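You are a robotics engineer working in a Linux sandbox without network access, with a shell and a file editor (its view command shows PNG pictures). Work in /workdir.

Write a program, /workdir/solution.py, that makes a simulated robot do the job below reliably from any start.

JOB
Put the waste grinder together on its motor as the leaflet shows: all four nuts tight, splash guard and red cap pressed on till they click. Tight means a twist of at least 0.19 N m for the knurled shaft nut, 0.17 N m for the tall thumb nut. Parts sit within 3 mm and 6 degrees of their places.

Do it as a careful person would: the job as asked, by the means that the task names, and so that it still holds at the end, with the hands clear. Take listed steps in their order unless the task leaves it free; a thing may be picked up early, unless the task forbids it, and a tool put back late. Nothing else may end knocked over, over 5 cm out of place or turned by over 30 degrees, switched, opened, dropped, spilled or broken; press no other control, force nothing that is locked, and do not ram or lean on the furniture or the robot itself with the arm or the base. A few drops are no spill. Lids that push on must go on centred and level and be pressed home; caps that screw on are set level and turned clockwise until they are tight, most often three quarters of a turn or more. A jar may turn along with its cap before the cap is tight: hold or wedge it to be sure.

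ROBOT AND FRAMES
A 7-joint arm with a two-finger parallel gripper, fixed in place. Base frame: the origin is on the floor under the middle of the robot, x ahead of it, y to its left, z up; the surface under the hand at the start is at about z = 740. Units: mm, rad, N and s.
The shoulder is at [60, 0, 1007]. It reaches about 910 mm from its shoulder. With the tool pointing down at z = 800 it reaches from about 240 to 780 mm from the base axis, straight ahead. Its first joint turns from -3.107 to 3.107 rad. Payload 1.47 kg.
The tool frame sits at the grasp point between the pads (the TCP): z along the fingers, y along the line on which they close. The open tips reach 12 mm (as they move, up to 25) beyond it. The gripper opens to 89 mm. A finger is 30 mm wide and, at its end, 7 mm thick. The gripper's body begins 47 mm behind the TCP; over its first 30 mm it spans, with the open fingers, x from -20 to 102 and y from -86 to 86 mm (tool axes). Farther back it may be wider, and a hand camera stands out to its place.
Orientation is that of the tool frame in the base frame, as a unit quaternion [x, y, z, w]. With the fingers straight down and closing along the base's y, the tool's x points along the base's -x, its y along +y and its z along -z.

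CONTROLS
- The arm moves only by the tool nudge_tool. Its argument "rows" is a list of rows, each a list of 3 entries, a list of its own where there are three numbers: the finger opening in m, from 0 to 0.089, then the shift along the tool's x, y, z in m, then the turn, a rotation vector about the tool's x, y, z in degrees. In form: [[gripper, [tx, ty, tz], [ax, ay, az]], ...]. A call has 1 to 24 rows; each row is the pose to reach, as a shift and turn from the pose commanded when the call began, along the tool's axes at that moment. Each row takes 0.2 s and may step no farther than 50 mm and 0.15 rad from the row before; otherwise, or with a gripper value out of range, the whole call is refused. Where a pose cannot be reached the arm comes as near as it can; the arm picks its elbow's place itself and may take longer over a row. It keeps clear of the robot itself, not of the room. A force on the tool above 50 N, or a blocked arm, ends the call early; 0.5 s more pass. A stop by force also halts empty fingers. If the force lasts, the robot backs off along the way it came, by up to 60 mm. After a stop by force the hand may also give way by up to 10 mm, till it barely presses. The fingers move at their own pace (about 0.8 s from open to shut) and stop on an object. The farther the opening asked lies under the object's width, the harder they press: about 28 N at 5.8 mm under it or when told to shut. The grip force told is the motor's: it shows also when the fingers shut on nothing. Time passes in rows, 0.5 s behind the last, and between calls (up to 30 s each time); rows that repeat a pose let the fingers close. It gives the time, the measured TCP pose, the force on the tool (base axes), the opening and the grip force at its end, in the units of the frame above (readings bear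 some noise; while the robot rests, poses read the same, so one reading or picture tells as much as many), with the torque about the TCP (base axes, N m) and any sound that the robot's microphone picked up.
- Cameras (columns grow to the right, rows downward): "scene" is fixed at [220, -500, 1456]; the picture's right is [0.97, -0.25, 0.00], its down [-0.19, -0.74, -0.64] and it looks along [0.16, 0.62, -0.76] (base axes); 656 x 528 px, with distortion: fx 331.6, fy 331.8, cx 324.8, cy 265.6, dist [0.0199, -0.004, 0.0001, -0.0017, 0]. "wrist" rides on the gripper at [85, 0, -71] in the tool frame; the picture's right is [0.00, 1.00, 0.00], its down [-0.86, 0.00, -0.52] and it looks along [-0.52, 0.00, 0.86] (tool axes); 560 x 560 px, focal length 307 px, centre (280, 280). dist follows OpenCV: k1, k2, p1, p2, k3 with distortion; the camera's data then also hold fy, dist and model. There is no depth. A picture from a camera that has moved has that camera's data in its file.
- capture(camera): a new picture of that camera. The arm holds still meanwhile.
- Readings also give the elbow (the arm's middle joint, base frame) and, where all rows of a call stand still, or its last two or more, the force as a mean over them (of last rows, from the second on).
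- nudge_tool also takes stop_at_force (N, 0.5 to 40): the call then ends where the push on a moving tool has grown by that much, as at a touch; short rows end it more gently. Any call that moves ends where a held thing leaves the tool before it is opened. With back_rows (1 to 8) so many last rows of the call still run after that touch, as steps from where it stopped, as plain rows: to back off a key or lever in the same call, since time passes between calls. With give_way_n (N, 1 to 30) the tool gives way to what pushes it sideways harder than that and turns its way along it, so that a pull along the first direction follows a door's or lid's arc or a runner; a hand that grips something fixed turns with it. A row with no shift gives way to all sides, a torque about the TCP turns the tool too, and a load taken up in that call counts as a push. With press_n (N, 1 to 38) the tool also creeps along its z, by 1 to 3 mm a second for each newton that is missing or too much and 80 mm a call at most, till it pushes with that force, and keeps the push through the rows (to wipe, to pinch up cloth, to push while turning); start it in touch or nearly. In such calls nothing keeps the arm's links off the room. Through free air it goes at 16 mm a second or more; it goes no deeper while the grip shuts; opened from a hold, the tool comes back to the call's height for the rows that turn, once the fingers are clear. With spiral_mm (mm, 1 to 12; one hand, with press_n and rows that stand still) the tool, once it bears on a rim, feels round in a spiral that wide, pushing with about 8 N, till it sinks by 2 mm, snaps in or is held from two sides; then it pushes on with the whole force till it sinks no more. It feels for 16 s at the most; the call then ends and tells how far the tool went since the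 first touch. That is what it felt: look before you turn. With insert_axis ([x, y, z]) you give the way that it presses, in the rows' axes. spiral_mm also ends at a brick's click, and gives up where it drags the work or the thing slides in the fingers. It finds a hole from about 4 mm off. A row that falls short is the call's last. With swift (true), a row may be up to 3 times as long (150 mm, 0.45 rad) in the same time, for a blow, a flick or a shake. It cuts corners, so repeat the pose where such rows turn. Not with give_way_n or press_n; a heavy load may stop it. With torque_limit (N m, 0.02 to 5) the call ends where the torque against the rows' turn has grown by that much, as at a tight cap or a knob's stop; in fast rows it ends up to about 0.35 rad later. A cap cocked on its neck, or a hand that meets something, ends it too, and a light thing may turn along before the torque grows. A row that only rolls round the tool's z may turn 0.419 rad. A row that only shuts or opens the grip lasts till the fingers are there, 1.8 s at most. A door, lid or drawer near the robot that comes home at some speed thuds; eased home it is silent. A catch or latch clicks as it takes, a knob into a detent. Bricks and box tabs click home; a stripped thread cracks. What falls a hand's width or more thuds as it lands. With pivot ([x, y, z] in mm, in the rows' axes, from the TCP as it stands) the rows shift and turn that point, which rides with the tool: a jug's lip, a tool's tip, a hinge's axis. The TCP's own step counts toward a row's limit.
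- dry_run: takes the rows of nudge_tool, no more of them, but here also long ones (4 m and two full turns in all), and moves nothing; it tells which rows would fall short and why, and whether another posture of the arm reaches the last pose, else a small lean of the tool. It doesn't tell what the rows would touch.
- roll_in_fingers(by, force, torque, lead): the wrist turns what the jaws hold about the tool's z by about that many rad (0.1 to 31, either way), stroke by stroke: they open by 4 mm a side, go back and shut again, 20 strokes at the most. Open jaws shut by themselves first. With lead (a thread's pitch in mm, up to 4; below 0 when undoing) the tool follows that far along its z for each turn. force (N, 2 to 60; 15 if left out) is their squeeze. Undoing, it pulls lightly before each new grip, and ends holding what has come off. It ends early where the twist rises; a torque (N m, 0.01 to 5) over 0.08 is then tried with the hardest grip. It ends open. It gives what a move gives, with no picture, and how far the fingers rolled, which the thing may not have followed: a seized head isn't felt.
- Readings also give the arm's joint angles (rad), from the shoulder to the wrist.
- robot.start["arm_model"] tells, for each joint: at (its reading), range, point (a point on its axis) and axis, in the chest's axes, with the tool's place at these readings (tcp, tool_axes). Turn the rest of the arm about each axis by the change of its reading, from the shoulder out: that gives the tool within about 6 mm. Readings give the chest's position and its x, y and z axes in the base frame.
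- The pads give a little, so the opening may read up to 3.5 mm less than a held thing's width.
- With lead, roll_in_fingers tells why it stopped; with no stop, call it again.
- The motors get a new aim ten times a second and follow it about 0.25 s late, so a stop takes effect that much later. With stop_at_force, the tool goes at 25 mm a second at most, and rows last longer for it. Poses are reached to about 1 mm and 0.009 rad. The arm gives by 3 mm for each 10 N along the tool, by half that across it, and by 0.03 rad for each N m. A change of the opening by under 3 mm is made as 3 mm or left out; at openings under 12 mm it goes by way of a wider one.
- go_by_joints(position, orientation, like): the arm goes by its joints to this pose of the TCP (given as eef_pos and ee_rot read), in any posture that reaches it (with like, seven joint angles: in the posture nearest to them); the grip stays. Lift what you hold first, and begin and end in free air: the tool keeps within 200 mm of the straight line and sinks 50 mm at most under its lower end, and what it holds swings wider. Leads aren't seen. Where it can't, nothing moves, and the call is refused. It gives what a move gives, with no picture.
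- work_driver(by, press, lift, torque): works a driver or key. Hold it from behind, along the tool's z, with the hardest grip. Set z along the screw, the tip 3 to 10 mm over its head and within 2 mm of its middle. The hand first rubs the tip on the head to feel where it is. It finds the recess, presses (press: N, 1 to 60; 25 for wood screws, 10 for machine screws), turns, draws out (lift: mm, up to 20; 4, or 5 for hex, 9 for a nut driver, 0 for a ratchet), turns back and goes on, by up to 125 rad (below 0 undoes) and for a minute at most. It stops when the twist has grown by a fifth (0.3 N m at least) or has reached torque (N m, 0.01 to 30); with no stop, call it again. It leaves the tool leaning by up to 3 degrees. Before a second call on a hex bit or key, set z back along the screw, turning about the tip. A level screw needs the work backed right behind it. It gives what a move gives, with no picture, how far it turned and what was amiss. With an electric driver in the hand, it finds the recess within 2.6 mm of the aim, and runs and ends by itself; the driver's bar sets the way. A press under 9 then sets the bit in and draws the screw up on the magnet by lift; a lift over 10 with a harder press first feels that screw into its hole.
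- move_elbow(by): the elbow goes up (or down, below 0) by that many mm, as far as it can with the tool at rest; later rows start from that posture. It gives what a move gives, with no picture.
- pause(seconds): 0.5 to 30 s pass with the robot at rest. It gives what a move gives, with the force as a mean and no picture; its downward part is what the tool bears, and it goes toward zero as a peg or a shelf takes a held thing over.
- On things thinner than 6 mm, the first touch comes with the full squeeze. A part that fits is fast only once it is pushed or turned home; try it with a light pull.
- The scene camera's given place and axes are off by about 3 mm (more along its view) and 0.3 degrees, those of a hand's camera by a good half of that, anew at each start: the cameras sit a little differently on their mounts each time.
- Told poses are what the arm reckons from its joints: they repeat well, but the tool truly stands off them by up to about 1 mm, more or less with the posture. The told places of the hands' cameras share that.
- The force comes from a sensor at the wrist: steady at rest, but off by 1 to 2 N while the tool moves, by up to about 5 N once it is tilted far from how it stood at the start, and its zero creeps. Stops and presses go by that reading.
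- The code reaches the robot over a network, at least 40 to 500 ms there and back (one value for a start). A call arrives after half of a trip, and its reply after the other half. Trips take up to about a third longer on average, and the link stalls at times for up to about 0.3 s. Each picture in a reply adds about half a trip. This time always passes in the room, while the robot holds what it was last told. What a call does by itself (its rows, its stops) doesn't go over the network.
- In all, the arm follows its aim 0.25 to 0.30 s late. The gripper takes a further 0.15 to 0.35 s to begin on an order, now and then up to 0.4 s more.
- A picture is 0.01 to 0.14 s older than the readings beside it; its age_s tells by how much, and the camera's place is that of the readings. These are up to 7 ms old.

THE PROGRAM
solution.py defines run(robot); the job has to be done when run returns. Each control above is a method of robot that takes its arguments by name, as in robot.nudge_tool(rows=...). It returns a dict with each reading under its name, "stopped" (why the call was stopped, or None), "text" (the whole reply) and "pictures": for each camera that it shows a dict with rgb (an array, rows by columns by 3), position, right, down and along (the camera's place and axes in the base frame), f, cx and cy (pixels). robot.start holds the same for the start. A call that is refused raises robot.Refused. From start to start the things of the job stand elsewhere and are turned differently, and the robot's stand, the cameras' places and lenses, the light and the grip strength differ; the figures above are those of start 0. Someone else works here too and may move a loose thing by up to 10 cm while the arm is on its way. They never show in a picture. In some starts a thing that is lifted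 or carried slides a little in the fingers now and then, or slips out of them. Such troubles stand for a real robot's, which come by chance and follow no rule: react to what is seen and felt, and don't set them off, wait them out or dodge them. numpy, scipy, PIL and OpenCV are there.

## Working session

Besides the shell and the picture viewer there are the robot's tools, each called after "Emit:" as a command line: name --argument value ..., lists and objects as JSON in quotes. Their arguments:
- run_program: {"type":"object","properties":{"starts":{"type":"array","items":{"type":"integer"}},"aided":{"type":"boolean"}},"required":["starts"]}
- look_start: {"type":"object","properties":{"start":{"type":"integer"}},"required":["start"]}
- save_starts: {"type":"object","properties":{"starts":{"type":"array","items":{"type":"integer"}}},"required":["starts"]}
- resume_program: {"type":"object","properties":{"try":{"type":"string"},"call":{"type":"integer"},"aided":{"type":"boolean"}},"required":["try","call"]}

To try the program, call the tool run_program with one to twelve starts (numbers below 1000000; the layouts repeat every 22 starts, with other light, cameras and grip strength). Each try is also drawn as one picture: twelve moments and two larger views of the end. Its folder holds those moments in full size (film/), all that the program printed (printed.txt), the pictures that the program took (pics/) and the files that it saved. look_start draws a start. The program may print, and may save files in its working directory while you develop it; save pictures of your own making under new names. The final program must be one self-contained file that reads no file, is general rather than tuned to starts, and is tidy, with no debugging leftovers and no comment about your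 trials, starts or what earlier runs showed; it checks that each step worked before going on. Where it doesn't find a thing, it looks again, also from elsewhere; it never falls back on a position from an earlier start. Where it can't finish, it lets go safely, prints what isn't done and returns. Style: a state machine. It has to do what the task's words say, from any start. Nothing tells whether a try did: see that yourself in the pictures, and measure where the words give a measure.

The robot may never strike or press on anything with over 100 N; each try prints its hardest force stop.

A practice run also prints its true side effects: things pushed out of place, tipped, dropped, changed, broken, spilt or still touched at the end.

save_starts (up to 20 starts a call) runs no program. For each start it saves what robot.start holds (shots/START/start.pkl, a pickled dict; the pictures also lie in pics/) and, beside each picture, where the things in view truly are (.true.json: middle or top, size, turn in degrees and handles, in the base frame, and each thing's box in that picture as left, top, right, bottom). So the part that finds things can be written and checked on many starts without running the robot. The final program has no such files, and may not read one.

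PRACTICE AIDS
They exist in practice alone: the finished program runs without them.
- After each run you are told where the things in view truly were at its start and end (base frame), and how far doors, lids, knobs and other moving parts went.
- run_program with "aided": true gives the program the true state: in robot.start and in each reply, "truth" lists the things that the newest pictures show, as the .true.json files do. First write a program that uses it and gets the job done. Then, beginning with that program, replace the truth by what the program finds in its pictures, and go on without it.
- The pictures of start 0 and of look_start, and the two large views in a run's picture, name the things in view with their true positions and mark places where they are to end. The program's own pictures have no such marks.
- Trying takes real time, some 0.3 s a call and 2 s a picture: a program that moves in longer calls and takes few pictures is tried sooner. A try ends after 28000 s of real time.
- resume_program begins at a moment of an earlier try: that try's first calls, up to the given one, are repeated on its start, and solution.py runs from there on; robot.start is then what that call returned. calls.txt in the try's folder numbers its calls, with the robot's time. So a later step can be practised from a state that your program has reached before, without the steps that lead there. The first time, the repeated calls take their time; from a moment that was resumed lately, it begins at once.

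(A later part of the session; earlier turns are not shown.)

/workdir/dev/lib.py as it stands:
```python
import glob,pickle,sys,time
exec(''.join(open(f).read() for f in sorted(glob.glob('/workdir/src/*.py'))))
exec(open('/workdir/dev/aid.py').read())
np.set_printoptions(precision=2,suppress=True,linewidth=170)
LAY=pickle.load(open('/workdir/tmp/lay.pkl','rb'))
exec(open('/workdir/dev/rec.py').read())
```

Emit:
run_program --starts '[170,171,173,174,178,179,180,182,183,185,188,190]' --aided false

```text
start 170: the program ran to its end; ended at 1181 s after 738 calls; force stops 0; side effects: none; picture: runs/046_start170/film.png
truly, at the start (base frame, mm): shaft seal middle [358.0, 389.0, 744.0], turned 6.0 degrees; shaft spacer middle [529.0, 404.0, 745.0], turned 79.0 degrees; spinning plate middle [584.0, 274.0, 748.0], turned 153.0 degrees; swivel lug middle [300.0, 345.0, 746.0], turned -88.0 degrees; swivel lug middle [239.0, 576.0, 746.0], turned -165.0 degrees; grind ring middle [629.0, 453.0, 760.0], turned -48.0 degrees; grinder hopper middle [354.0, 722.0, 781.0], turned -41.0 degrees; knurled shaft nut middle [403.0, 293.0, 748.0], turned 44.0 degrees; tall thumb nut middle [255.0, 383.0, 751.0], turned 163.0 degrees; tall thumb nut middle [471.0, 325.0, 751.0], turned -83.0 degrees; tall thumb nut middle [417.0, 342.0, 750.0], turned 145.0 degrees; splash guard middle [132.0, 585.0, 748.0], turned 38.0 degrees; inlet cap middle [314.0, 563.0, 749.0], turned 146.0 degrees
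truly, at the end (base frame, mm): spinning plate middle [419.0, 490.0, 870.0], turned 137.0 degrees; swivel lug middle [447.0, 464.0, 870.0], turned -44.0 degrees; swivel lug middle [392.0, 515.0, 870.0], turned 137.0 degrees; grind ring middle [420.0, 490.0, 863.0], turned -18.0 degrees; grinder hopper middle [425.0, 496.0, 896.0], turned -45.0 degrees; knurled shaft nut middle [419.0, 490.0, 886.0], turned 58.0 degrees; tall thumb nut middle [345.0, 525.0, 888.0], turned 107.0 degrees; tall thumb nut middle [454.0, 416.0, 888.0], turned -79.0 degrees; splash guard middle [420.0, 491.0, 935.0], turned 24.0 degrees; inlet cap middle [373.0, 444.0, 923.0], turned 58.0 degrees; grinder motor middle [430.0, 500.0, 814.0], turned -45.0 degrees; nut holder middle [462.0, 214.0, 751.0], turned -45.0 degrees; leaflet middle [674.0, 719.0, 873.0], turned -45.0 degrees
Trouble: stopped on the way: stopped in row 6: the held thing left the tool; the commanded pose is now the measured one
The grinder is together.

start 171: the program ran to its end; ended at 1349 s after 839 calls; force stops 0; side effects: none; picture: runs/046_start171/film.png
truly, at the start (base frame, mm): shaft seal middle [258.0, 444.0, 744.0], turned -7.0 degrees; shaft spacer middle [412.0, 190.0, 745.0], turned 37.0 degrees; spinning plate middle [571.0, 274.0, 748.0], turned -45.0 degrees; swivel lug middle [298.0, 392.0, 746.0], turned -77.0 degrees; swivel lug middle [317.0, 514.0, 746.0], turned 102.0 degrees; grind ring middle [696.0, 355.0, 760.0], turned -68.0 degrees; grinder hopper middle [362.0, 656.0, 781.0], turned -40.0 degrees; knurled shaft nut middle [399.0, 272.0, 748.0], turned -78.0 degrees; tall thumb nut middle [658.0, 183.0, 751.0], turned -100.0 degrees; tall thumb nut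 middle [571.0, 81.0, 750.0], turned -136.0 degrees; tall thumb nut middle [546.0, 209.0, 750.0], turned 30.0 degrees; splash guard middle [182.0, 548.0, 748.0], turned -56.0 degrees; inlet cap middle [365.0, 341.0, 749.0], turned -29.0 degrees; grinder motor middle [465.0, 465.0, 814.0], turned -45.0 degrees
truly, at the end (base frame, mm): spinning plate middle [455.0, 455.0, 870.0], turned -46.0 degrees; swivel lug middle [428.0, 482.0, 870.0], turned 133.0 degrees; swivel lug middle [480.0, 428.0, 870.0], turned -45.0 degrees; grinder hopper middle [460.0, 461.0, 896.0], turned -45.0 degrees; knurled shaft nut middle [455.0, 455.0, 886.0], turned 13.0 degrees; tall thumb nut middle [380.0, 489.0, 888.0], turned -48.0 degrees; tall thumb nut middle [489.0, 381.0, 888.0], turned 168.0 degrees; tall thumb nut middle [513.0, 513.0, 888.0], turned 165.0 degrees; splash guard middle [455.0, 456.0, 935.0], turned -68.0 degrees; inlet cap middle [408.0, 409.0, 923.0], turned -88.0 degrees; grinder motor middle [465.0, 465.0, 814.0], turned -45.0 degrees; nut holder middle [497.0, 179.0, 751.0], turned -45.0 degrees; leaflet middle [721.0, 667.0, 873.0], turned -46.0 degrees
Trouble: stopped on the way: stopped in row 1: the held thing left the tool; the commanded pose is now the measured one
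Trouble: the thumb nut is not where it was put
The grinder is together.

start 173: the program ran to its end; ended at 1553 s after 808 calls; force stops 0; side effects: none; picture: runs/046_start173/film.png
truly, at the start (base frame, mm): shaft seal middle [493.0, 64.0, 744.0], turned 89.0 degrees; shaft spacer middle [426.0, -36.0, 745.0], turned -133.0 degrees; spinning plate middle [548.0, -210.0, 748.0], turned -90.0 degrees; swivel lug middle [428.0, 96.0, 746.0], turned 128.0 degrees; swivel lug middle [446.0, 40.0, 746.0], turned 91.0 degrees; grind ring middle [720.0, -204.0, 760.0], turned -85.0 degrees; grinder hopper middle [637.0, 201.0, 781.0], turned -7.0 degrees; knurled shaft nut middle [450.0, -117.0, 748.0], turned 62.0 degrees; tall thumb nut middle [529.0, -324.0, 750.0], turned -132.0 degrees; tall thumb nut middle [557.0, -122.0, 751.0], turned -6.0 degrees; tall thumb nut middle [456.0, -37.0, 750.0], turned -143.0 degrees; splash guard middle [386.0, 272.0, 748.0], turned -27.0 degrees; inlet cap middle [487.0, 222.0, 749.0], turned 140.0 degrees; grinder motor middle [607.0, 0.0, 814.0], turned -90.0 degrees
truly, at the end (base frame, mm): spinning plate middle [593.0, 0.0, 870.0], turned -89.0 degrees; swivel lug middle [592.0, 37.0, 870.0], turned 91.0 degrees; swivel lug middle [593.0, -37.0, 870.0], turned -92.0 degrees; grinder hopper middle [601.0, 0.0, 896.0], turned -90.0 degrees; knurled shaft nut middle [593.0, 0.0, 886.0], turned 133.0 degrees; tall thumb nut middle [565.0, 77.0, 888.0], turned 12.0 degrees; tall thumb nut middle [565.0, -77.0, 888.0], turned 43.0 degrees; tall thumb nut middle [675.0, 0.0, 888.0], turned -2.0 degrees; splash guard middle [594.0, 0.0, 935.0], turned -43.0 degrees; inlet cap middle [528.0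, 0.0, 923.0], turned 110.0 degrees; grinder motor middle [608.0, 0.0, 814.0], turned -90.0 degrees; nut holder middle [428.0, -225.0, 751.0], turned -90.0 degrees; leaflet middle [920.0, 0.0, 873.0], turned -90.0 degrees
Trouble: stopped while lifting: stopped in row 3: the held thing left the tool; the commanded pose is now the measured one
Trouble: stopped while lifting: stopped in row 7: the held thing left the tool; the commanded pose is now the measured one
The grinder is together.

start 174: the program ran to its end; ended at 1544 s after 771 calls; force stops 0; side effects: none; picture: runs/046_start174/film.png
truly, at the start (base frame, mm): shaft seal middle [197.0, 417.0, 744.0], turned -123.0 degrees; shaft spacer middle [336.0, 209.0, 745.0], turned 9.0 degrees; spinning plate middle [576.0, 160.0, 748.0], turned -48.0 degrees; swivel lug middle [307.0, 389.0, 746.0], turned 36.0 degrees; swivel lug middle [348.0, 340.0, 746.0], turned -46.0 degrees; grind ring middle [685.0, 299.0, 760.0], turned -35.0 degrees; grinder hopper middle [314.0, 611.0, 781.0], turned -45.0 degrees; knurled shaft nut middle [224.0, 486.0, 748.0], turned 10.0 degrees; tall thumb nut middle [278.0, 327.0, 751.0], turned 161.0 degrees; tall thumb nut middle [546.0, 293.0, 751.0], turned -52.0 degrees; tall thumb nut middle [473.0, 227.0, 751.0], turned 170.0 degrees; splash guard middle [122.0, 531.0, 748.0], turned 102.0 degrees; inlet cap middle [406.0, 280.0, 749.0], turned 96.0 degrees
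truly, at the end (base frame, mm): spinning plate middle [420.0, 420.0, 870.0], turned -46.0 degrees; swivel lug middle [394.0, 446.0, 870.0], turned 135.0 degrees; swivel lug middle [446.0, 392.0, 870.0], turned -46.0 degrees; grind ring middle [420.0, 419.0, 863.0], turned 40.0 degrees; grinder hopper middle [426.0, 425.0, 896.0], turned -45.0 degrees; knurled shaft nut middle [420.0, 419.0, 886.0], turned 42.0 degrees; tall thumb nut middle [454.0, 345.0, 888.0], turned -117.0 degrees; tall thumb nut middle [345.0, 454.0, 888.0], turned -164.0 degrees; tall thumb nut middle [478.0, 477.0, 888.0], turned -36.0 degrees; splash guard middle [421.0, 420.0, 935.0], turned 89.0 degrees; inlet cap middle [374.0, 373.0, 923.0], turned -143.0 degrees; grinder motor middle [430.0, 429.0, 814.0], turned -45.0 degrees; nut holder middle [462.0, 144.0, 751.0], turned -45.0 degrees; leaflet middle [593.0, 671.0, 873.0], turned -39.0 degrees
The grinder is together.

start 178: the program ran to its end; ended at 1534 s after 742 calls; force stops 0; side effects: none; picture: runs/046_start178/film.png
truly, at the start (base frame, mm): shaft seal middle [329.0, 266.0, 744.0], turned 47.0 degrees; shaft spacer middle [378.0, 236.0, 745.0], turned -125.0 degrees; spinning plate middle [581.0, 199.0, 748.0], turned 150.0 degrees; swivel lug middle [348.0, 202.0, 746.0], turned -77.0 degrees; swivel lug middle [411.0, 279.0, 746.0], turned 13.0 degrees; grind ring middle [709.0, 285.0, 760.0], turned -128.0 degrees; grinder hopper middle [306.0, 611.0, 781.0], turned 66.0 degrees; knurled shaft nut middle [585.0, 432.0, 748.0], turned -32.0 degrees; tall thumb nut middle [295.0, 352.0, 750.0], turned 171.0 degrees; tall thumb nut middle [529.0, 306.0, 750.0], turned 137.0 degrees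; tall thumb nut middle [540.0, 69.0, 750.0], turned -136.0 degrees; splash guard middle [163.0, 462.0, 748.0], turned -77.0 degrees; inlet cap middle [246.0, 406.0, 749.0], turned 34.0 degrees; nut holder middle [462.0, 144.0, 751.0], turned -45.0 degrees; grinder motor middle [430.0, 430.0, 814.0], turned -45.0 degrees; housing seal middle [607.0, 6.0, 743.0], turned -45.0 degrees
truly, at the end (base frame, mm): spinning plate middle [420.0, 420.0, 870.0], turned 133.0 degrees; swivel lug middle [395.0, 447.0, 870.0], turned 136.0 degrees; swivel lug middle [445.0, 392.0, 870.0], turned -48.0 degrees; grinder hopper middle [426.0, 425.0, 896.0], turned -45.0 degrees; knurled shaft nut middle [420.0, 419.0, 886.0], turned 25.0 degrees; tall thumb nut middle [454.0, 345.0, 888.0], turned 56.0 degrees; tall thumb nut middle [345.0, 454.0, 888.0], turned 85.0 degrees; splash guard middle [421.0, 420.0, 935.0], turned -108.0 degrees; inlet cap middle [374.0, 373.0, 923.0], turned 3.0 degrees; grinder motor middle [430.0, 430.0, 814.0], turned -45.0 degrees; nut holder middle [462.0, 144.0, 751.0], turned -45.0 degrees; leaflet middle [656.0, 643.0, 873.0], turned -41.0 degrees
Trouble: stopped on the way: stopped in row 1: the held thing left the tool; the commanded pose is now the measured one
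Trouble: stopped on the way: stopped in row 1: the held thing left the tool; the commanded pose is now the measured one
The grinder is together.

start 179: the program ran to its end; ended at 2572 s after 1246 calls; force stops 0; side effects: none; picture: runs/046_start179/film.png
truly, at the start (base frame, mm): shaft seal middle [310.0, 183.0, 744.0], turned -11.0 degrees; shaft spacer middle [321.0, 279.0, 745.0], turned 95.0 degrees; spinning plate middle [444.0, -57.0, 748.0], turned -91.0 degrees; swivel lug middle [290.0, 379.0, 746.0], turned -95.0 degrees; swivel lug middle [369.0, 199.0, 746.0], turned 8.0 degrees; grind ring middle [608.0, -79.0, 760.0], turned -113.0 degrees; grinder hopper middle [577.0, 396.0, 781.0], turned -78.0 degrees; knurled shaft nut middle [621.0, 33.0, 748.0], turned -59.0 degrees; tall thumb nut middle [328.0, 67.0, 750.0], turned -168.0 degrees; tall thumb nut middle [342.0, -206.0, 750.0], turned 168.0 degrees; tall thumb nut middle [260.0, -202.0, 750.0], turned -99.0 degrees; splash guard middle [379.0, 403.0, 748.0], turned 39.0 degrees; inlet cap middle [363.0, 18.0, 749.0], turned 8.0 degrees; grinder motor middle [507.0, 150.0, 814.0], turned -90.0 degrees; nut holder middle [328.0, -75.0, 751.0], turned -90.0 degrees
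truly, at the end (base frame, mm): spinning plate middle [494.0, 142.0, 870.0], turned -97.0 degrees; swivel lug middle [498.0, 179.0, 870.0], turned 85.0 degrees; swivel lug middle [489.0, 104.0, 870.0], turned -98.0 degrees; grinder hopper middle [501.0, 141.0, 896.0], turned -96.0 degrees; knurled shaft nut middle [493.0, 142.0, 886.0], turned -113.0 degrees; tall thumb nut middle [457.0, 68.0, 888.0], turned -51.0 degrees; tall thumb nut middle [575.0, 132.0, 888.0], turned -9.0 degrees; tall thumb nut middle [474.0, 221.0, 888.0], turned 127.0 degrees; splash guard middle [493.0, 141.0, 935.0], turned 19.0 degrees; inlet cap middle [428.0, 149.0, 923.0], turned -72.0 degrees; grinder motor middle [508.0, 140.0, 814.0], turned -96.0 degrees; nut holder middle [328.0, -75.0, 751.0], turned -90.0 degrees; leaflet middle [800.0, 225.0, 873.0], turned -93.0 degrees
Trouble: stopped while lifting: stopped in row 4: the held thing left the tool; the commanded pose is now the measured one
Trouble: the thumb nut does not go onto its seat
Trouble: no thumb nut is to be seen
Trouble: no thumb nut is to be seen
Trouble: no thumb nut is to be seen
Trouble: no thumb nut is to be seen
Trouble: no thumb nut is to be seen
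Trouble: no thumb nut is to be seen
Trouble: no thumb nut is to be seen
Trouble: no thumb nut is to be seen
Trouble: no thumb nut is to be seen
The grinder is together.

start 180: the program ran to its end; ended at 1713 s after 804 calls; force stops 0; side effects: none; picture: runs/046_start180/film.png
truly, at the start (base frame, mm): shaft seal middle [286.0, 420.0, 744.0], turned -50.0 degrees; shaft spacer middle [338.0, 148.0, 745.0], turned -109.0 degrees; spinning plate middle [470.0, 66.0, 748.0], turned 0.0 degrees; swivel lug middle [372.0, 210.0, 746.0], turned -81.0 degrees; swivel lug middle [377.0, 389.0, 746.0], turned 74.0 degrees; grind ring middle [608.0, -37.0, 760.0], turned -104.0 degrees; grinder hopper middle [596.0, 463.0, 781.0], turned 5.0 degrees; knurled shaft nut middle [267.0, 51.0, 748.0], turned 97.0 degrees; tall thumb nut middle [350.0, 289.0, 750.0], turned 28.0 degrees; tall thumb nut middle [374.0, 216.0, 760.0], turned 87.0 degrees; tall thumb nut middle [481.0, -65.0, 751.0], turned -39.0 degrees; splash guard middle [398.0, 486.0, 748.0], turned -62.0 degrees; inlet cap middle [632.0, 193.0, 749.0], turned -29.0 degrees; nut holder middle [328.0, 25.0, 751.0], turned -90.0 degrees; housing seal middle [333.0, -175.0, 743.0], turned -90.0 degrees; inlet elbow middle [455.0, -170.0, 755.0], turned -90.0 degrees
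truly, at the end (base frame, mm): spinning plate middle [493.0, 250.0, 870.0], turned 91.0 degrees; swivel lug middle [493.0, 212.0, 870.0], turned -87.0 degrees; swivel lug middle [492.0, 287.0, 870.0], turned 89.0 degrees; grinder hopper middle [501.0, 249.0, 896.0], turned -90.0 degrees; knurled shaft nut middle [493.0, 250.0, 886.0], turned 173.0 degrees; tall thumb nut middle [465.0, 327.0, 888.0], turned 64.0 degrees; tall thumb nut middle [575.0, 250.0, 888.0], turned -80.0 degrees; tall thumb nut middle [465.0, 173.0, 888.0], turned 90.0 degrees; splash guard middle [493.0, 249.0, 935.0], turned -76.0 degrees; inlet cap middle [427.0, 250.0, 923.0], turned -29.0 degrees; grinder motor middle [507.0, 250.0, 814.0], turned -90.0 degrees; nut holder middle [328.0, 25.0, 751.0], turned -90.0 degrees; leaflet middle [824.0, 286.0, 873.0], turned -93.0 degrees
The grinder is together.

start 182: the program ran to its end; ended at 1416 s after 732 calls; force stops 0; side effects: none; picture: runs/046_start182/film.png
truly, at the start (base frame, mm): shaft seal middle [560.0, -83.0, 744.0], turned -76.0 degrees; shaft spacer middle [755.0, 69.0, 745.0], turned -79.0 degrees; spinning plate middle [529.0, -201.0, 748.0], turned 72.0 degrees; swivel lug middle [410.0, 4.0, 746.0], turned -16.0 degrees; swivel lug middle [426.0, -277.0, 746.0], turned 151.0 degrees; grind ring middle [709.0, -227.0, 760.0], turned -18.0 degrees; grinder hopper middle [664.0, 261.0, 781.0], turned -86.0 degrees; knurled shaft nut middle [395.0, 63.0, 748.0], turned 68.0 degrees; tall thumb nut middle [495.0, 32.0, 750.0], turned 154.0 degrees; tall thumb nut middle [461.0, 163.0, 751.0], turned 144.0 degrees; tall thumb nut middle [382.0, -181.0, 750.0], turned -58.0 degrees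; splash guard middle [477.0, 308.0, 748.0], turned 75.0 degrees; inlet cap middle [412.0, 143.0, 749.0], turned -6.0 degrees
truly, at the end (base frame, mm): spinning plate middle [593.0, 50.0, 870.0], turned 89.0 degrees; swivel lug middle [594.0, 88.0, 870.0], turned 90.0 degrees; swivel lug middle [593.0, 12.0, 870.0], turned -92.0 degrees; grinder hopper middle [601.0, 50.0, 896.0], turned -90.0 degrees; knurled shaft nut middle [593.0, 50.0, 886.0], turned 127.0 degrees; tall thumb nut middle [565.0, -27.0, 888.0], turned -6.0 degrees; tall thumb nut middle [675.0, 50.0, 888.0], turned -6.0 degrees; tall thumb nut middle [565.0, 127.0, 888.0], turned -144.0 degrees; splash guard middle [593.0, 50.0, 935.0], turned 60.0 degrees; inlet cap middle [527.0, 51.0, 923.0], turned -21.0 degrees; grinder motor middle [608.0, 50.0, 814.0], turned -90.0 degrees; nut holder middle [430.0, -175.0, 751.0], turned -90.0 degrees; leaflet middle [915.0, 7.0, 873.0], turned -87.0 degrees
The grinder is together.

start 183: the program ran to its end; ended at 1254 s after 722 calls; force stops 0; side effects: none; picture: runs/046_start183/film.png
truly, at the start (base frame, mm): shaft seal middle [379.0, 483.0, 744.0], turned 13.0 degrees; spinning plate middle [474.0, 40.0, 748.0], turned -178.0 degrees; swivel lug middle [378.0, 72.0, 746.0], turned 66.0 degrees; swivel lug middle [505.0, 137.0, 746.0], turned -35.0 degrees; grind ring middle [611.0, 159.0, 760.0], turned 179.0 degrees; grinder hopper middle [552.0, 587.0, 781.0], turned -26.0 degrees; knurled shaft nut middle [325.0, 274.0, 748.0], turned 147.0 degrees; tall thumb nut middle [330.0, 22.0, 750.0], turned 114.0 degrees; tall thumb nut middle [357.0, 376.0, 750.0], turned -114.0 degrees; tall thumb nut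 middle [385.0, 135.0, 751.0], turned -153.0 degrees; splash guard middle [354.0, 592.0, 748.0], turned -179.0 degrees; inlet cap middle [616.0, 318.0, 749.0], turned 128.0 degrees; resin cartridge middle [573.0, -65.0, 795.0], turned -90.0 degrees; inlet elbow middle [455.0, -70.0, 755.0], turned -90.0 degrees; sediment cartridge middle [573.0, -139.0, 795.0], turned -90.0 degrees; nut holder middle [328.0, 125.0, 751.0], turned -90.0 degrees
truly, at the end (base frame, mm): spinning plate middle [493.0, 350.0, 870.0], turned -90.0 degrees; swivel lug middle [493.0, 313.0, 870.0], turned -91.0 degrees; swivel lug middle [494.0, 388.0, 870.0], turned 91.0 degrees; grind ring middle [493.0, 350.0, 863.0], turned -121.0 degrees; grinder hopper middle [501.0, 351.0, 896.0], turned -90.0 degrees; knurled shaft nut middle [493.0, 350.0, 886.0], turned 162.0 degrees; tall thumb nut middle [575.0, 350.0, 888.0], turned 29.0 degrees; tall thumb nut middle [465.0, 427.0, 888.0], turned -36.0 degrees; tall thumb nut middle [465.0, 273.0, 888.0], turned -3.0 degrees; splash guard middle [494.0, 351.0, 935.0], turned 165.0 degrees; inlet cap middle [428.0, 351.0, 923.0], turned 173.0 degrees; grinder motor middle [508.0, 350.0, 814.0], turned -90.0 degrees; nut holder middle [328.0, 125.0, 751.0], turned -90.0 degrees; leaflet middle [822.0, 326.0, 873.0], turned -86.0 degrees
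The grinder is together.

start 185: the program ran to its end; ended at 1363 s after 866 calls; force stops 0; side effects: none; picture: runs/046_start185/film.png
truly, at the start (base frame, mm): shaft seal middle [332.0, 345.0, 744.0], turned -143.0 degrees; shaft spacer middle [460.0, 638.0, 745.0], turned 80.0 degrees; spinning plate middle [494.0, 303.0, 748.0], turned -48.0 degrees; swivel lug middle [134.0, 443.0, 746.0], turned 27.0 degrees; swivel lug middle [257.0, 340.0, 746.0], turned -16.0 degrees; grind ring middle [664.0, 367.0, 760.0], turned -35.0 degrees; grinder hopper middle [256.0, 703.0, 781.0], turned -42.0 degrees; knurled shaft nut middle [481.0, 579.0, 748.0], turned -107.0 degrees; tall thumb nut middle [170.0, 389.0, 750.0], turned 152.0 degrees; tall thumb nut middle [542.0, 195.0, 750.0], turned 178.0 degrees; tall thumb nut middle [587.0, 459.0, 750.0], turned -166.0 degrees; splash guard middle [142.0, 586.0, 748.0], turned -68.0 degrees; inlet cap middle [230.0, 459.0, 749.0], turned -43.0 degrees
truly, at the end (base frame, mm): spinning plate middle [349.0, 491.0, 870.0], turned -51.0 degrees; swivel lug middle [372.0, 462.0, 870.0], turned -53.0 degrees; grind ring middle [349.0, 491.0, 863.0], turned 10.0 degrees; grinder hopper middle [354.0, 496.0, 896.0], turned -46.0 degrees; knurled shaft nut middle [349.0, 490.0, 886.0], turned -62.0 degrees; tall thumb nut middle [407.0, 548.0, 888.0], turned -140.0 degrees; tall thumb nut middle [274.0, 525.0, 888.0], turned -170.0 degrees; tall thumb nut middle [383.0, 416.0, 888.0], turned -28.0 degrees; splash guard middle [349.0, 491.0, 935.0], turned -99.0 degrees; inlet cap middle [302.0, 444.0, 923.0], turned -179.0 degrees; grinder motor middle [359.0, 501.0, 814.0], turned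 -45.0 degrees; nut holder middle [391.0, 214.0, 751.0], turned -45.0 degrees; leaflet middle [635.0, 669.0, 873.0], turned -46.0 degrees
The grinder is together.

start 188: the program ran to its end; ended at 1270 s after 716 calls; force stops 0; side effects: none; picture: runs/046_start188/film.png
truly, at the start (base frame, mm): shaft seal middle [100.0, 401.0, 744.0], turned 24.0 degrees; shaft spacer middle [255.0, 264.0, 745.0], turned 47.0 degrees; spinning plate middle [409.0, 275.0, 748.0], turned -137.0 degrees; swivel lug middle [127.0, 484.0, 746.0], turned -81.0 degrees; swivel lug middle [479.0, 140.0, 746.0], turned 10.0 degrees; grind ring middle [511.0, 385.0, 760.0], turned 60.0 degrees; grinder hopper middle [216.0, 659.0, 781.0], turned -37.0 degrees; knurled shaft nut middle [152.0, 309.0, 748.0], turned -65.0 degrees; tall thumb nut middle [181.0, 351.0, 751.0], turned 171.0 degrees; tall thumb nut middle [141.0, 436.0, 750.0], turned 148.0 degrees; tall thumb nut middle [287.0, 327.0, 750.0], turned -150.0 degrees; splash guard middle [0.0, 490.0, 748.0], turned 78.0 degrees; inlet cap middle [150.0, 537.0, 749.0], turned 166.0 degrees; grinder motor middle [324.0, 465.0, 814.0], turned -45.0 degrees; nut holder middle [356.0, 179.0, 751.0], turned -45.0 degrees
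truly, at the end (base frame, mm): spinning plate middle [313.0, 455.0, 870.0], turned -46.0 degrees; swivel lug middle [339.0, 428.0, 870.0], turned -47.0 degrees; swivel lug middle [287.0, 481.0, 870.0], turned 134.0 degrees; grinder hopper middle [319.0, 460.0, 896.0], turned -45.0 degrees; knurled shaft nut middle [313.0, 455.0, 886.0], turned 10.0 degrees; tall thumb nut middle [239.0, 490.0, 888.0], turned 40.0 degrees; tall thumb nut middle [348.0, 380.0, 888.0], turned 30.0 degrees; tall thumb nut middle [371.0, 513.0, 888.0], turned 9.0 degrees; splash guard middle [314.0, 455.0, 935.0], turned 46.0 degrees; inlet cap middle [268.0, 409.0, 923.0], turned 105.0 degrees; grinder motor middle [324.0, 465.0, 814.0], turned -45.0 degrees; nut holder middle [356.0, 179.0, 751.0], turned -45.0 degrees; leaflet middle [502.0, 702.0, 873.0], turned -41.0 degrees
The grinder is together.

start 190: the program ran to its end; ended at 1539 s after 808 calls; force stops 0; side effects: none; picture: runs/046_start190/film.png
truly, at the start (base frame, mm): shaft seal middle [82.0, 462.0, 744.0], turned -120.0 degrees; shaft spacer middle [226.0, 364.0, 745.0], turned -64.0 degrees; spinning plate middle [470.0, 309.0, 748.0], turned 142.0 degrees; swivel lug middle [488.0, 111.0, 746.0], turned -60.0 degrees; swivel lug middle [204.0, 462.0, 746.0], turned -32.0 degrees; grind ring middle [558.0, 420.0, 760.0], turned -50.0 degrees; grinder hopper middle [247.0, 722.0, 781.0], turned -132.0 degrees; knurled shaft nut middle [260.0, 438.0, 748.0], turned -139.0 degrees; tall thumb nut middle [312.0, 204.0, 751.0], turned -101.0 degrees; tall thumb nut middle [308.0, 343.0, 750.0], turned -101.0 degrees; tall thumb nut middle [635.0, 333.0, 750.0], turned -163.0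 degrees; splash guard middle [158.0, 543.0, 748.0], turned 26.0 degrees; inlet cap middle [-6.0, 561.0, 749.0], turned 114.0 degrees; nut holder middle [391.0, 214.0, 751.0], turned -45.0 degrees; resin cartridge middle [699.0, 253.0, 795.0], turned -45.0 degrees; inlet elbow middle [619.0, 166.0, 755.0], turned -45.0 degrees
truly, at the end (base frame, mm): spinning plate middle [349.0, 490.0, 870.0], turned 133.0 degrees; swivel lug middle [374.0, 463.0, 870.0], turned -47.0 degrees; swivel lug middle [323.0, 518.0, 870.0], turned 135.0 degrees; grind ring middle [349.0, 490.0, 863.0], turned 42.0 degrees; grinder hopper middle [355.0, 496.0, 896.0], turned -45.0 degrees; knurled shaft nut middle [349.0, 490.0, 886.0], turned 144.0 degrees; tall thumb nut middle [407.0, 548.0, 888.0], turned -84.0 degrees; tall thumb nut middle [275.0, 525.0, 888.0], turned 54.0 degrees; tall thumb nut middle [383.0, 416.0, 888.0], turned 59.0 degrees; splash guard middle [350.0, 491.0, 935.0], turned 0.0 degrees; inlet cap middle [303.0, 444.0, 923.0], turned -156.0 degrees; grinder motor middle [359.0, 500.0, 814.0], turned -45.0 degrees; nut holder middle [391.0, 214.0, 751.0], turned -45.0 degrees; leaflet middle [594.0, 709.0, 873.0], turned -48.0 degrees
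The grinder is together.
```

```bash
cd /workdir; ls runs/046_start185; head -c 1500 runs/046_start185/calls.txt; echo; cat tmp/t21.py
```

```text
calls.txt
film
film.png
pics
printed.txt
solution.py
1 3.6 s nudge_tool
2 6.3 s go_by_joints
3 6.5 s capture
4 9.4 s go_by_joints
5 9.5 s capture
6 16.7 s go_by_joints
7 16.9 s capture
8 19.9 s go_by_joints
9 20.0 s capture
10 27.9 s go_by_joints
11 28.1 s capture
12 31.3 s go_by_joints
13 31.4 s capture
14 34.7 s go_by_joints
15 34.9 s capture
16 40.4 s go_by_joints
17 40.5 s capture
18 42.2 s go_by_joints
19 42.4 s capture
20 43.5 s go_by_joints
21 43.6 s capture
22 44.9 s go_by_joints
23 45.1 s capture
24 47.1 s go_by_joints
25 47.2 s capture
26 49.5 s go_by_joints
27 49.6 s capture
28 51.8 s go_by_joints
29 52.0 s capture
30 53.9 s go_by_joints
31 54.0 s capture
32 55.2 s go_by_joints
33 55.4 s capture
34 87.2 s nudge_tool
35 89.5 s go_by_joints
36 89.7 s capture
37 96.9 s nudge_tool
38 97.0 s capture
39 98.5 s nudge_tool
40 99.8 s nudge_tool
41 101.9 s nudge_tool
42 103.4 s nudge_tool
43 104.5 s nudge_tool
44 106.1 s nudge_tool
45 109.0 s nudge_tool
46 110.5 s nudge_tool
47 110.6 s capture
48 112.0 s nudge_tool
49 114.0 s nudge_tool
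50 116.2 s nudge_tool
51 117.5 s nudge_tool
52 118.5 s nudge_tool
53 118.7 s capture
54 120.6 s nudge_tool
55 121.6 s nudge_tool
56 123.7 s go_by_joints
57 123.8 s capture
58 130.3 s nudge_tool
59 130.4 s capture
60 132.0 s nudge_tool
61 133.4 s nudge_tool
62 134.9 s nudge_tool
63 136.4 s nudge_tool
64 138.2 s nudge_tool
65 140.3 s nudge_tool
66 142.2 s nudge_tool
67 146.3 s nudge_tool
68 147.8 s nudge_tool
69 147.9 s capture
70 149.2 s nudge_tool
71 151.1 s nudge_tool
72 153.0 s nudge_tool
73 
exec(open('/workdir/dev/lib.py').read())
P,T=rec(sys.argv[1])
for a in sys.argv[2:]:
    lo,hi=map(int,a.split('-'))
    for n in range(lo,hi+1):
        if n in T: x=T[n]; print(n,x[1],x[2][:3,3].round(1),'aim-pose',(x[3]-x[2])[:3,3].round(1),'F',x[4],'M',x[5],x[6],x[7])
    print()
```

View /workdir/runs/046_start179/film.png

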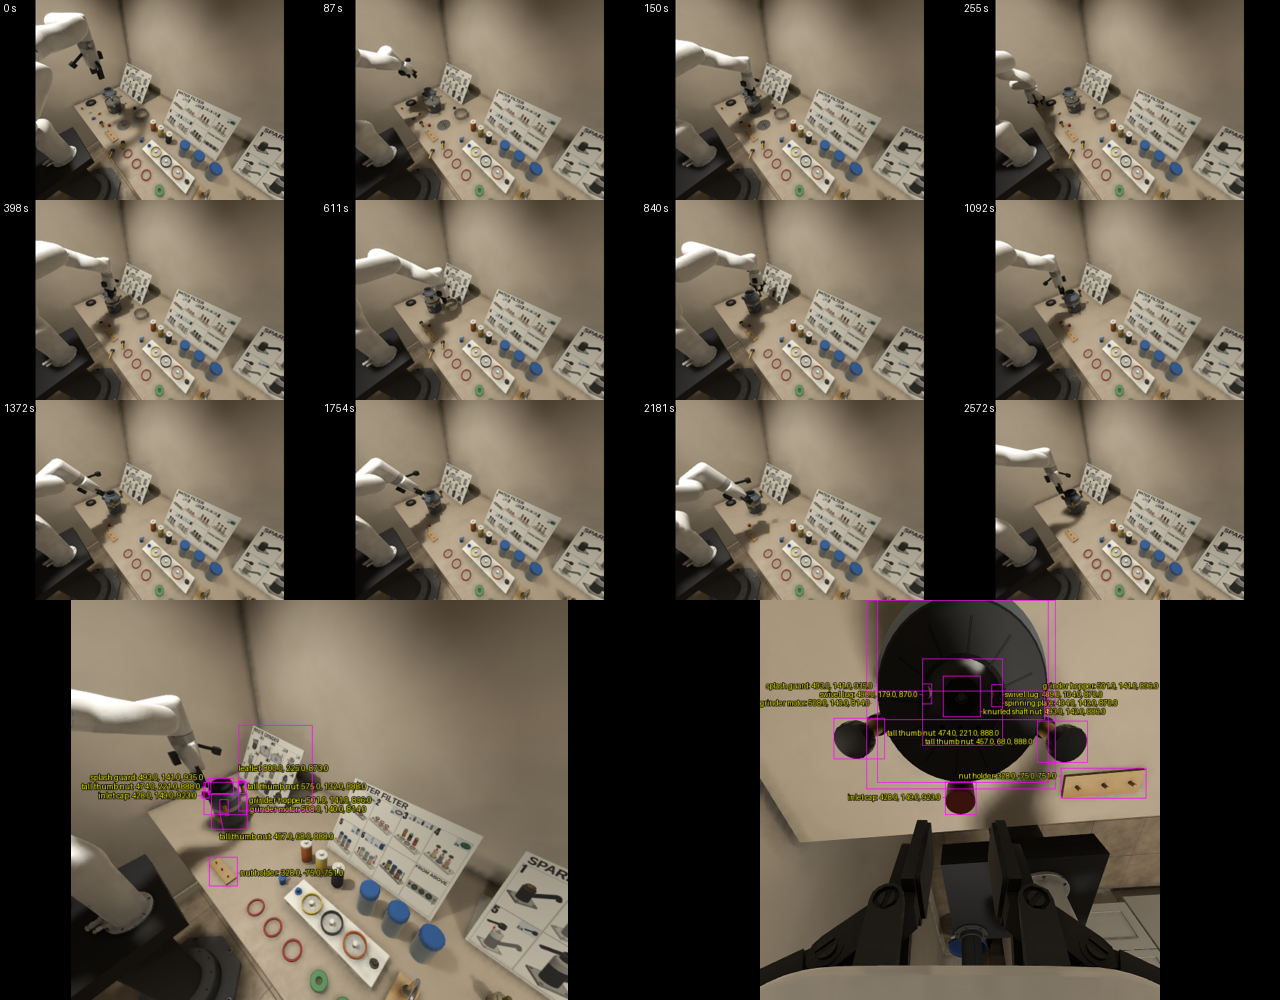

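View /workdir/runs/046_start185/film.png

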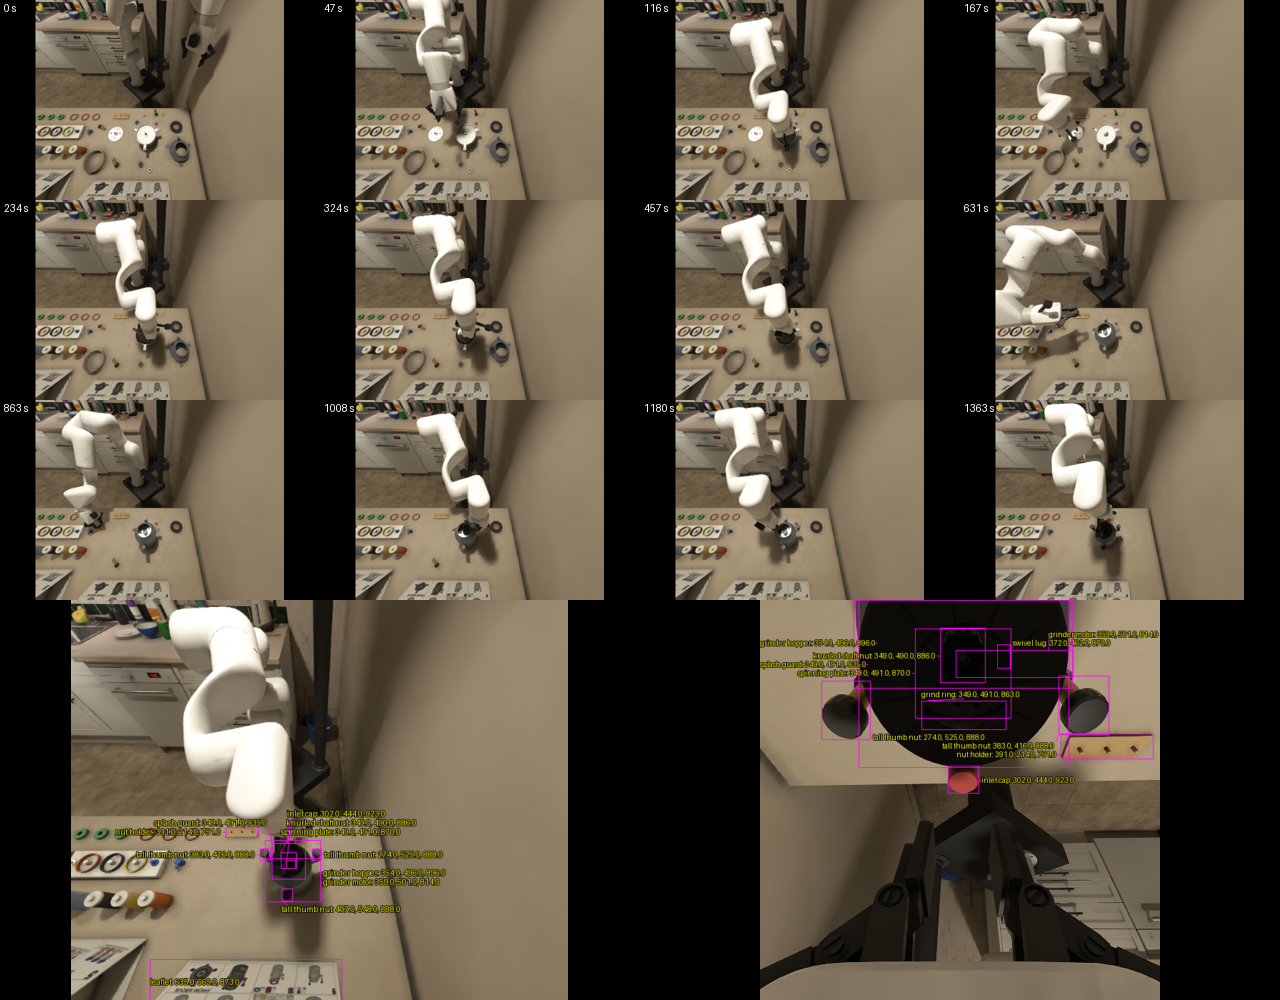

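```bash
cd /workdir && python3 - <<'E'
import itertools
for r in ('185','179'):
    L=[l.split() for l in open(f'runs/046_start{r}/calls.txt')]
    print(r, ' '.join(f"{l[0]}@{float(l[1]):.0f}" for l in L if l[3]=='capture' and (r=='185' and 60<int(l[0])<460 or r=='179' and (330<int(l[0])<700 or int(l[0])>1000))))
E
ls runs/046_start185/film runs/046_start170/film; cat tmp/sh.py; ls runs/046_start179/pics | head -5
```

```text
185 69@148 75@155 79@161 81@167 91@181 96@187 100@193 102@200 113@217 118@223 122@227 124@229 131@236 135@240 137@242 144@249 148@253 150@255 157@262 161@266 163@267 170@276 175@282 179@285 181@287 188@295 192@298 194@300 201@307 205@311 207@313 214@321 218@324 220@326 227@334 231@340 233@346 243@361 248@367 252@374 254@375 261@383 265@389 267@396 277@413 351@532 353@538 364@555 369@562 373@569 375@573 385@590 390@597 394@606 396@615 410@646 414@654 416@660 425@679
179 331@656 336@663 340@680 342@689 356@713 360@721 362@728 374@750 486@936 488@945 503@970 507@978 509@985 520@1007 645@1198 647@1206 663@1242 667@1252 669@1259 680@1278 695@1329 697@1331 699@1332 1002@2133 1004@2135 1006@2137 1008@2139 1010@2141 1012@2142 1014@2144 1016@2146 1018@2148 1020@2181 1022@2183 1024@2185 1026@2187 1028@2189 1030@2191 1032@2192 1034@2194 1036@2196 1038@2224 1040@2227 1042@2229 1044@2231 1046@2233 1048@2236 1050@2238 1052@2240 1054@2242 1057@2276 1059@2278 1191@2475 1193@2485 1203@2501 1226@2534 1228@2543 1237@2560
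runs/046_start170/film:
00_0s.png
01_44s.png
02_102s.png
03_148s.png
04_217s.png
05_300s.png
06_372s.png
07_514s.png
08_705s.png
09_924s.png
10_1024s.png
11_1181s.png

runs/046_start185/film:
00_0s.png
01_47s.png
02_116s.png
03_167s.png
04_234s.png
05_324s.png
06_457s.png
07_631s.png
08_863s.png
09_1008s.png
10_1180s.png
11_1363s.png
import sys,pickle,cv2,numpy as np
# usage: sh.py out scale cols files...
out,sc,cols=sys.argv[1],float(sys.argv[2]),int(sys.argv[3])
ims=[]
for f in sys.argv[4:]:
    crop=None
    if ':' in f: f,c=f.split(':'); crop=list(map(int,c.split(',')))
    if f.endswith('pkl'):
        r=pickle.load(open(f,'rb')); im=list(r['pictures'].values())[0]['rgb'][...,::-1]
    else: im=cv2.imread(f)
    if crop: im=im[crop[1]:crop[3],crop[0]:crop[2]]
    im=cv2.resize(np.ascontiguousarray(im),None,fx=sc,fy=sc,interpolation=cv2.INTER_CUBIC if sc>1 else cv2.INTER_AREA)
    cv2.putText(im,f.split('/')[-1][:-4],(3,14),0,.5,(0,255,255),1)
    ims.append(im)
h=max(i.shape[0] for i in ims);w=max(i.shape[1] for i in ims)
ims=[cv2.copyMakeBorder(i,0,h-i.shape[0],0,w-i.shape[1],0) for i in ims]
while len(ims)%cols: ims.append(ims[0]*0)
cv2.imwrite(out,np.vstack([np.hstack(ims[i:i+cols]) for i in range(0,len(ims),cols)]))
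000_scene.json
000_scene.png
000_wrist.json
000_wrist.png
003_wrist.json
```

```bash
cd /workdir && P=runs/046_start185/pics; python3 tmp/sh.py tmp/a.png 0.85 5 $(for n in 096 113 118 124 131 137 144 157 170 175 188 201 214 227 243 248 261 265 277 369; do echo $P/${n}_wrist.png:120,130,440,420; done); P=runs/046_start179/pics;  python3 tmp/sh.py tmp/b.png 0.6 4 $(for n in 374 486 503 520 645 663 667 669 680 697 1057 1059; do echo $P/${n}_wrist.png; done)
```

```text
[ WARN:0@0.019] global loadsave.cpp:275 findDecoder imread_('runs/046_start185/pics/113_wrist.png'): can't open/read file: check file path/integrity
Traceback (most recent call last):
  File "/workdir/tmp/sh.py", line 11, in <module>
    if crop: im=im[crop[1]:crop[3],crop[0]:crop[2]]
                ~~^^^^^^^^^^^^^^^^^^^^^^^^^^^^^^^^^
TypeError: 'NoneType' object is not subscriptable
[ WARN:0@0.006] global loadsave.cpp:275 findDecoder imread_('runs/046_start179/pics/374_wrist.png'): can't open/read file: check file path/integrity
Traceback (most recent call last):
  File "/workdir/tmp/sh.py", line 12, in <module>
    im=cv2.resize(np.ascontiguousarray(im),None,fx=sc,fy=sc,interpolation=cv2.INTER_CUBIC if sc>1 else cv2.INTER_AREA)
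cv2.error: OpenCV(4.12.0) :-1: error: (-5:Bad argument) in function 'resize'
> Overload resolution failed:
>  - src data type = object is not supported
>  - Expected Ptr<cv::UMat> for argument 'src'
```

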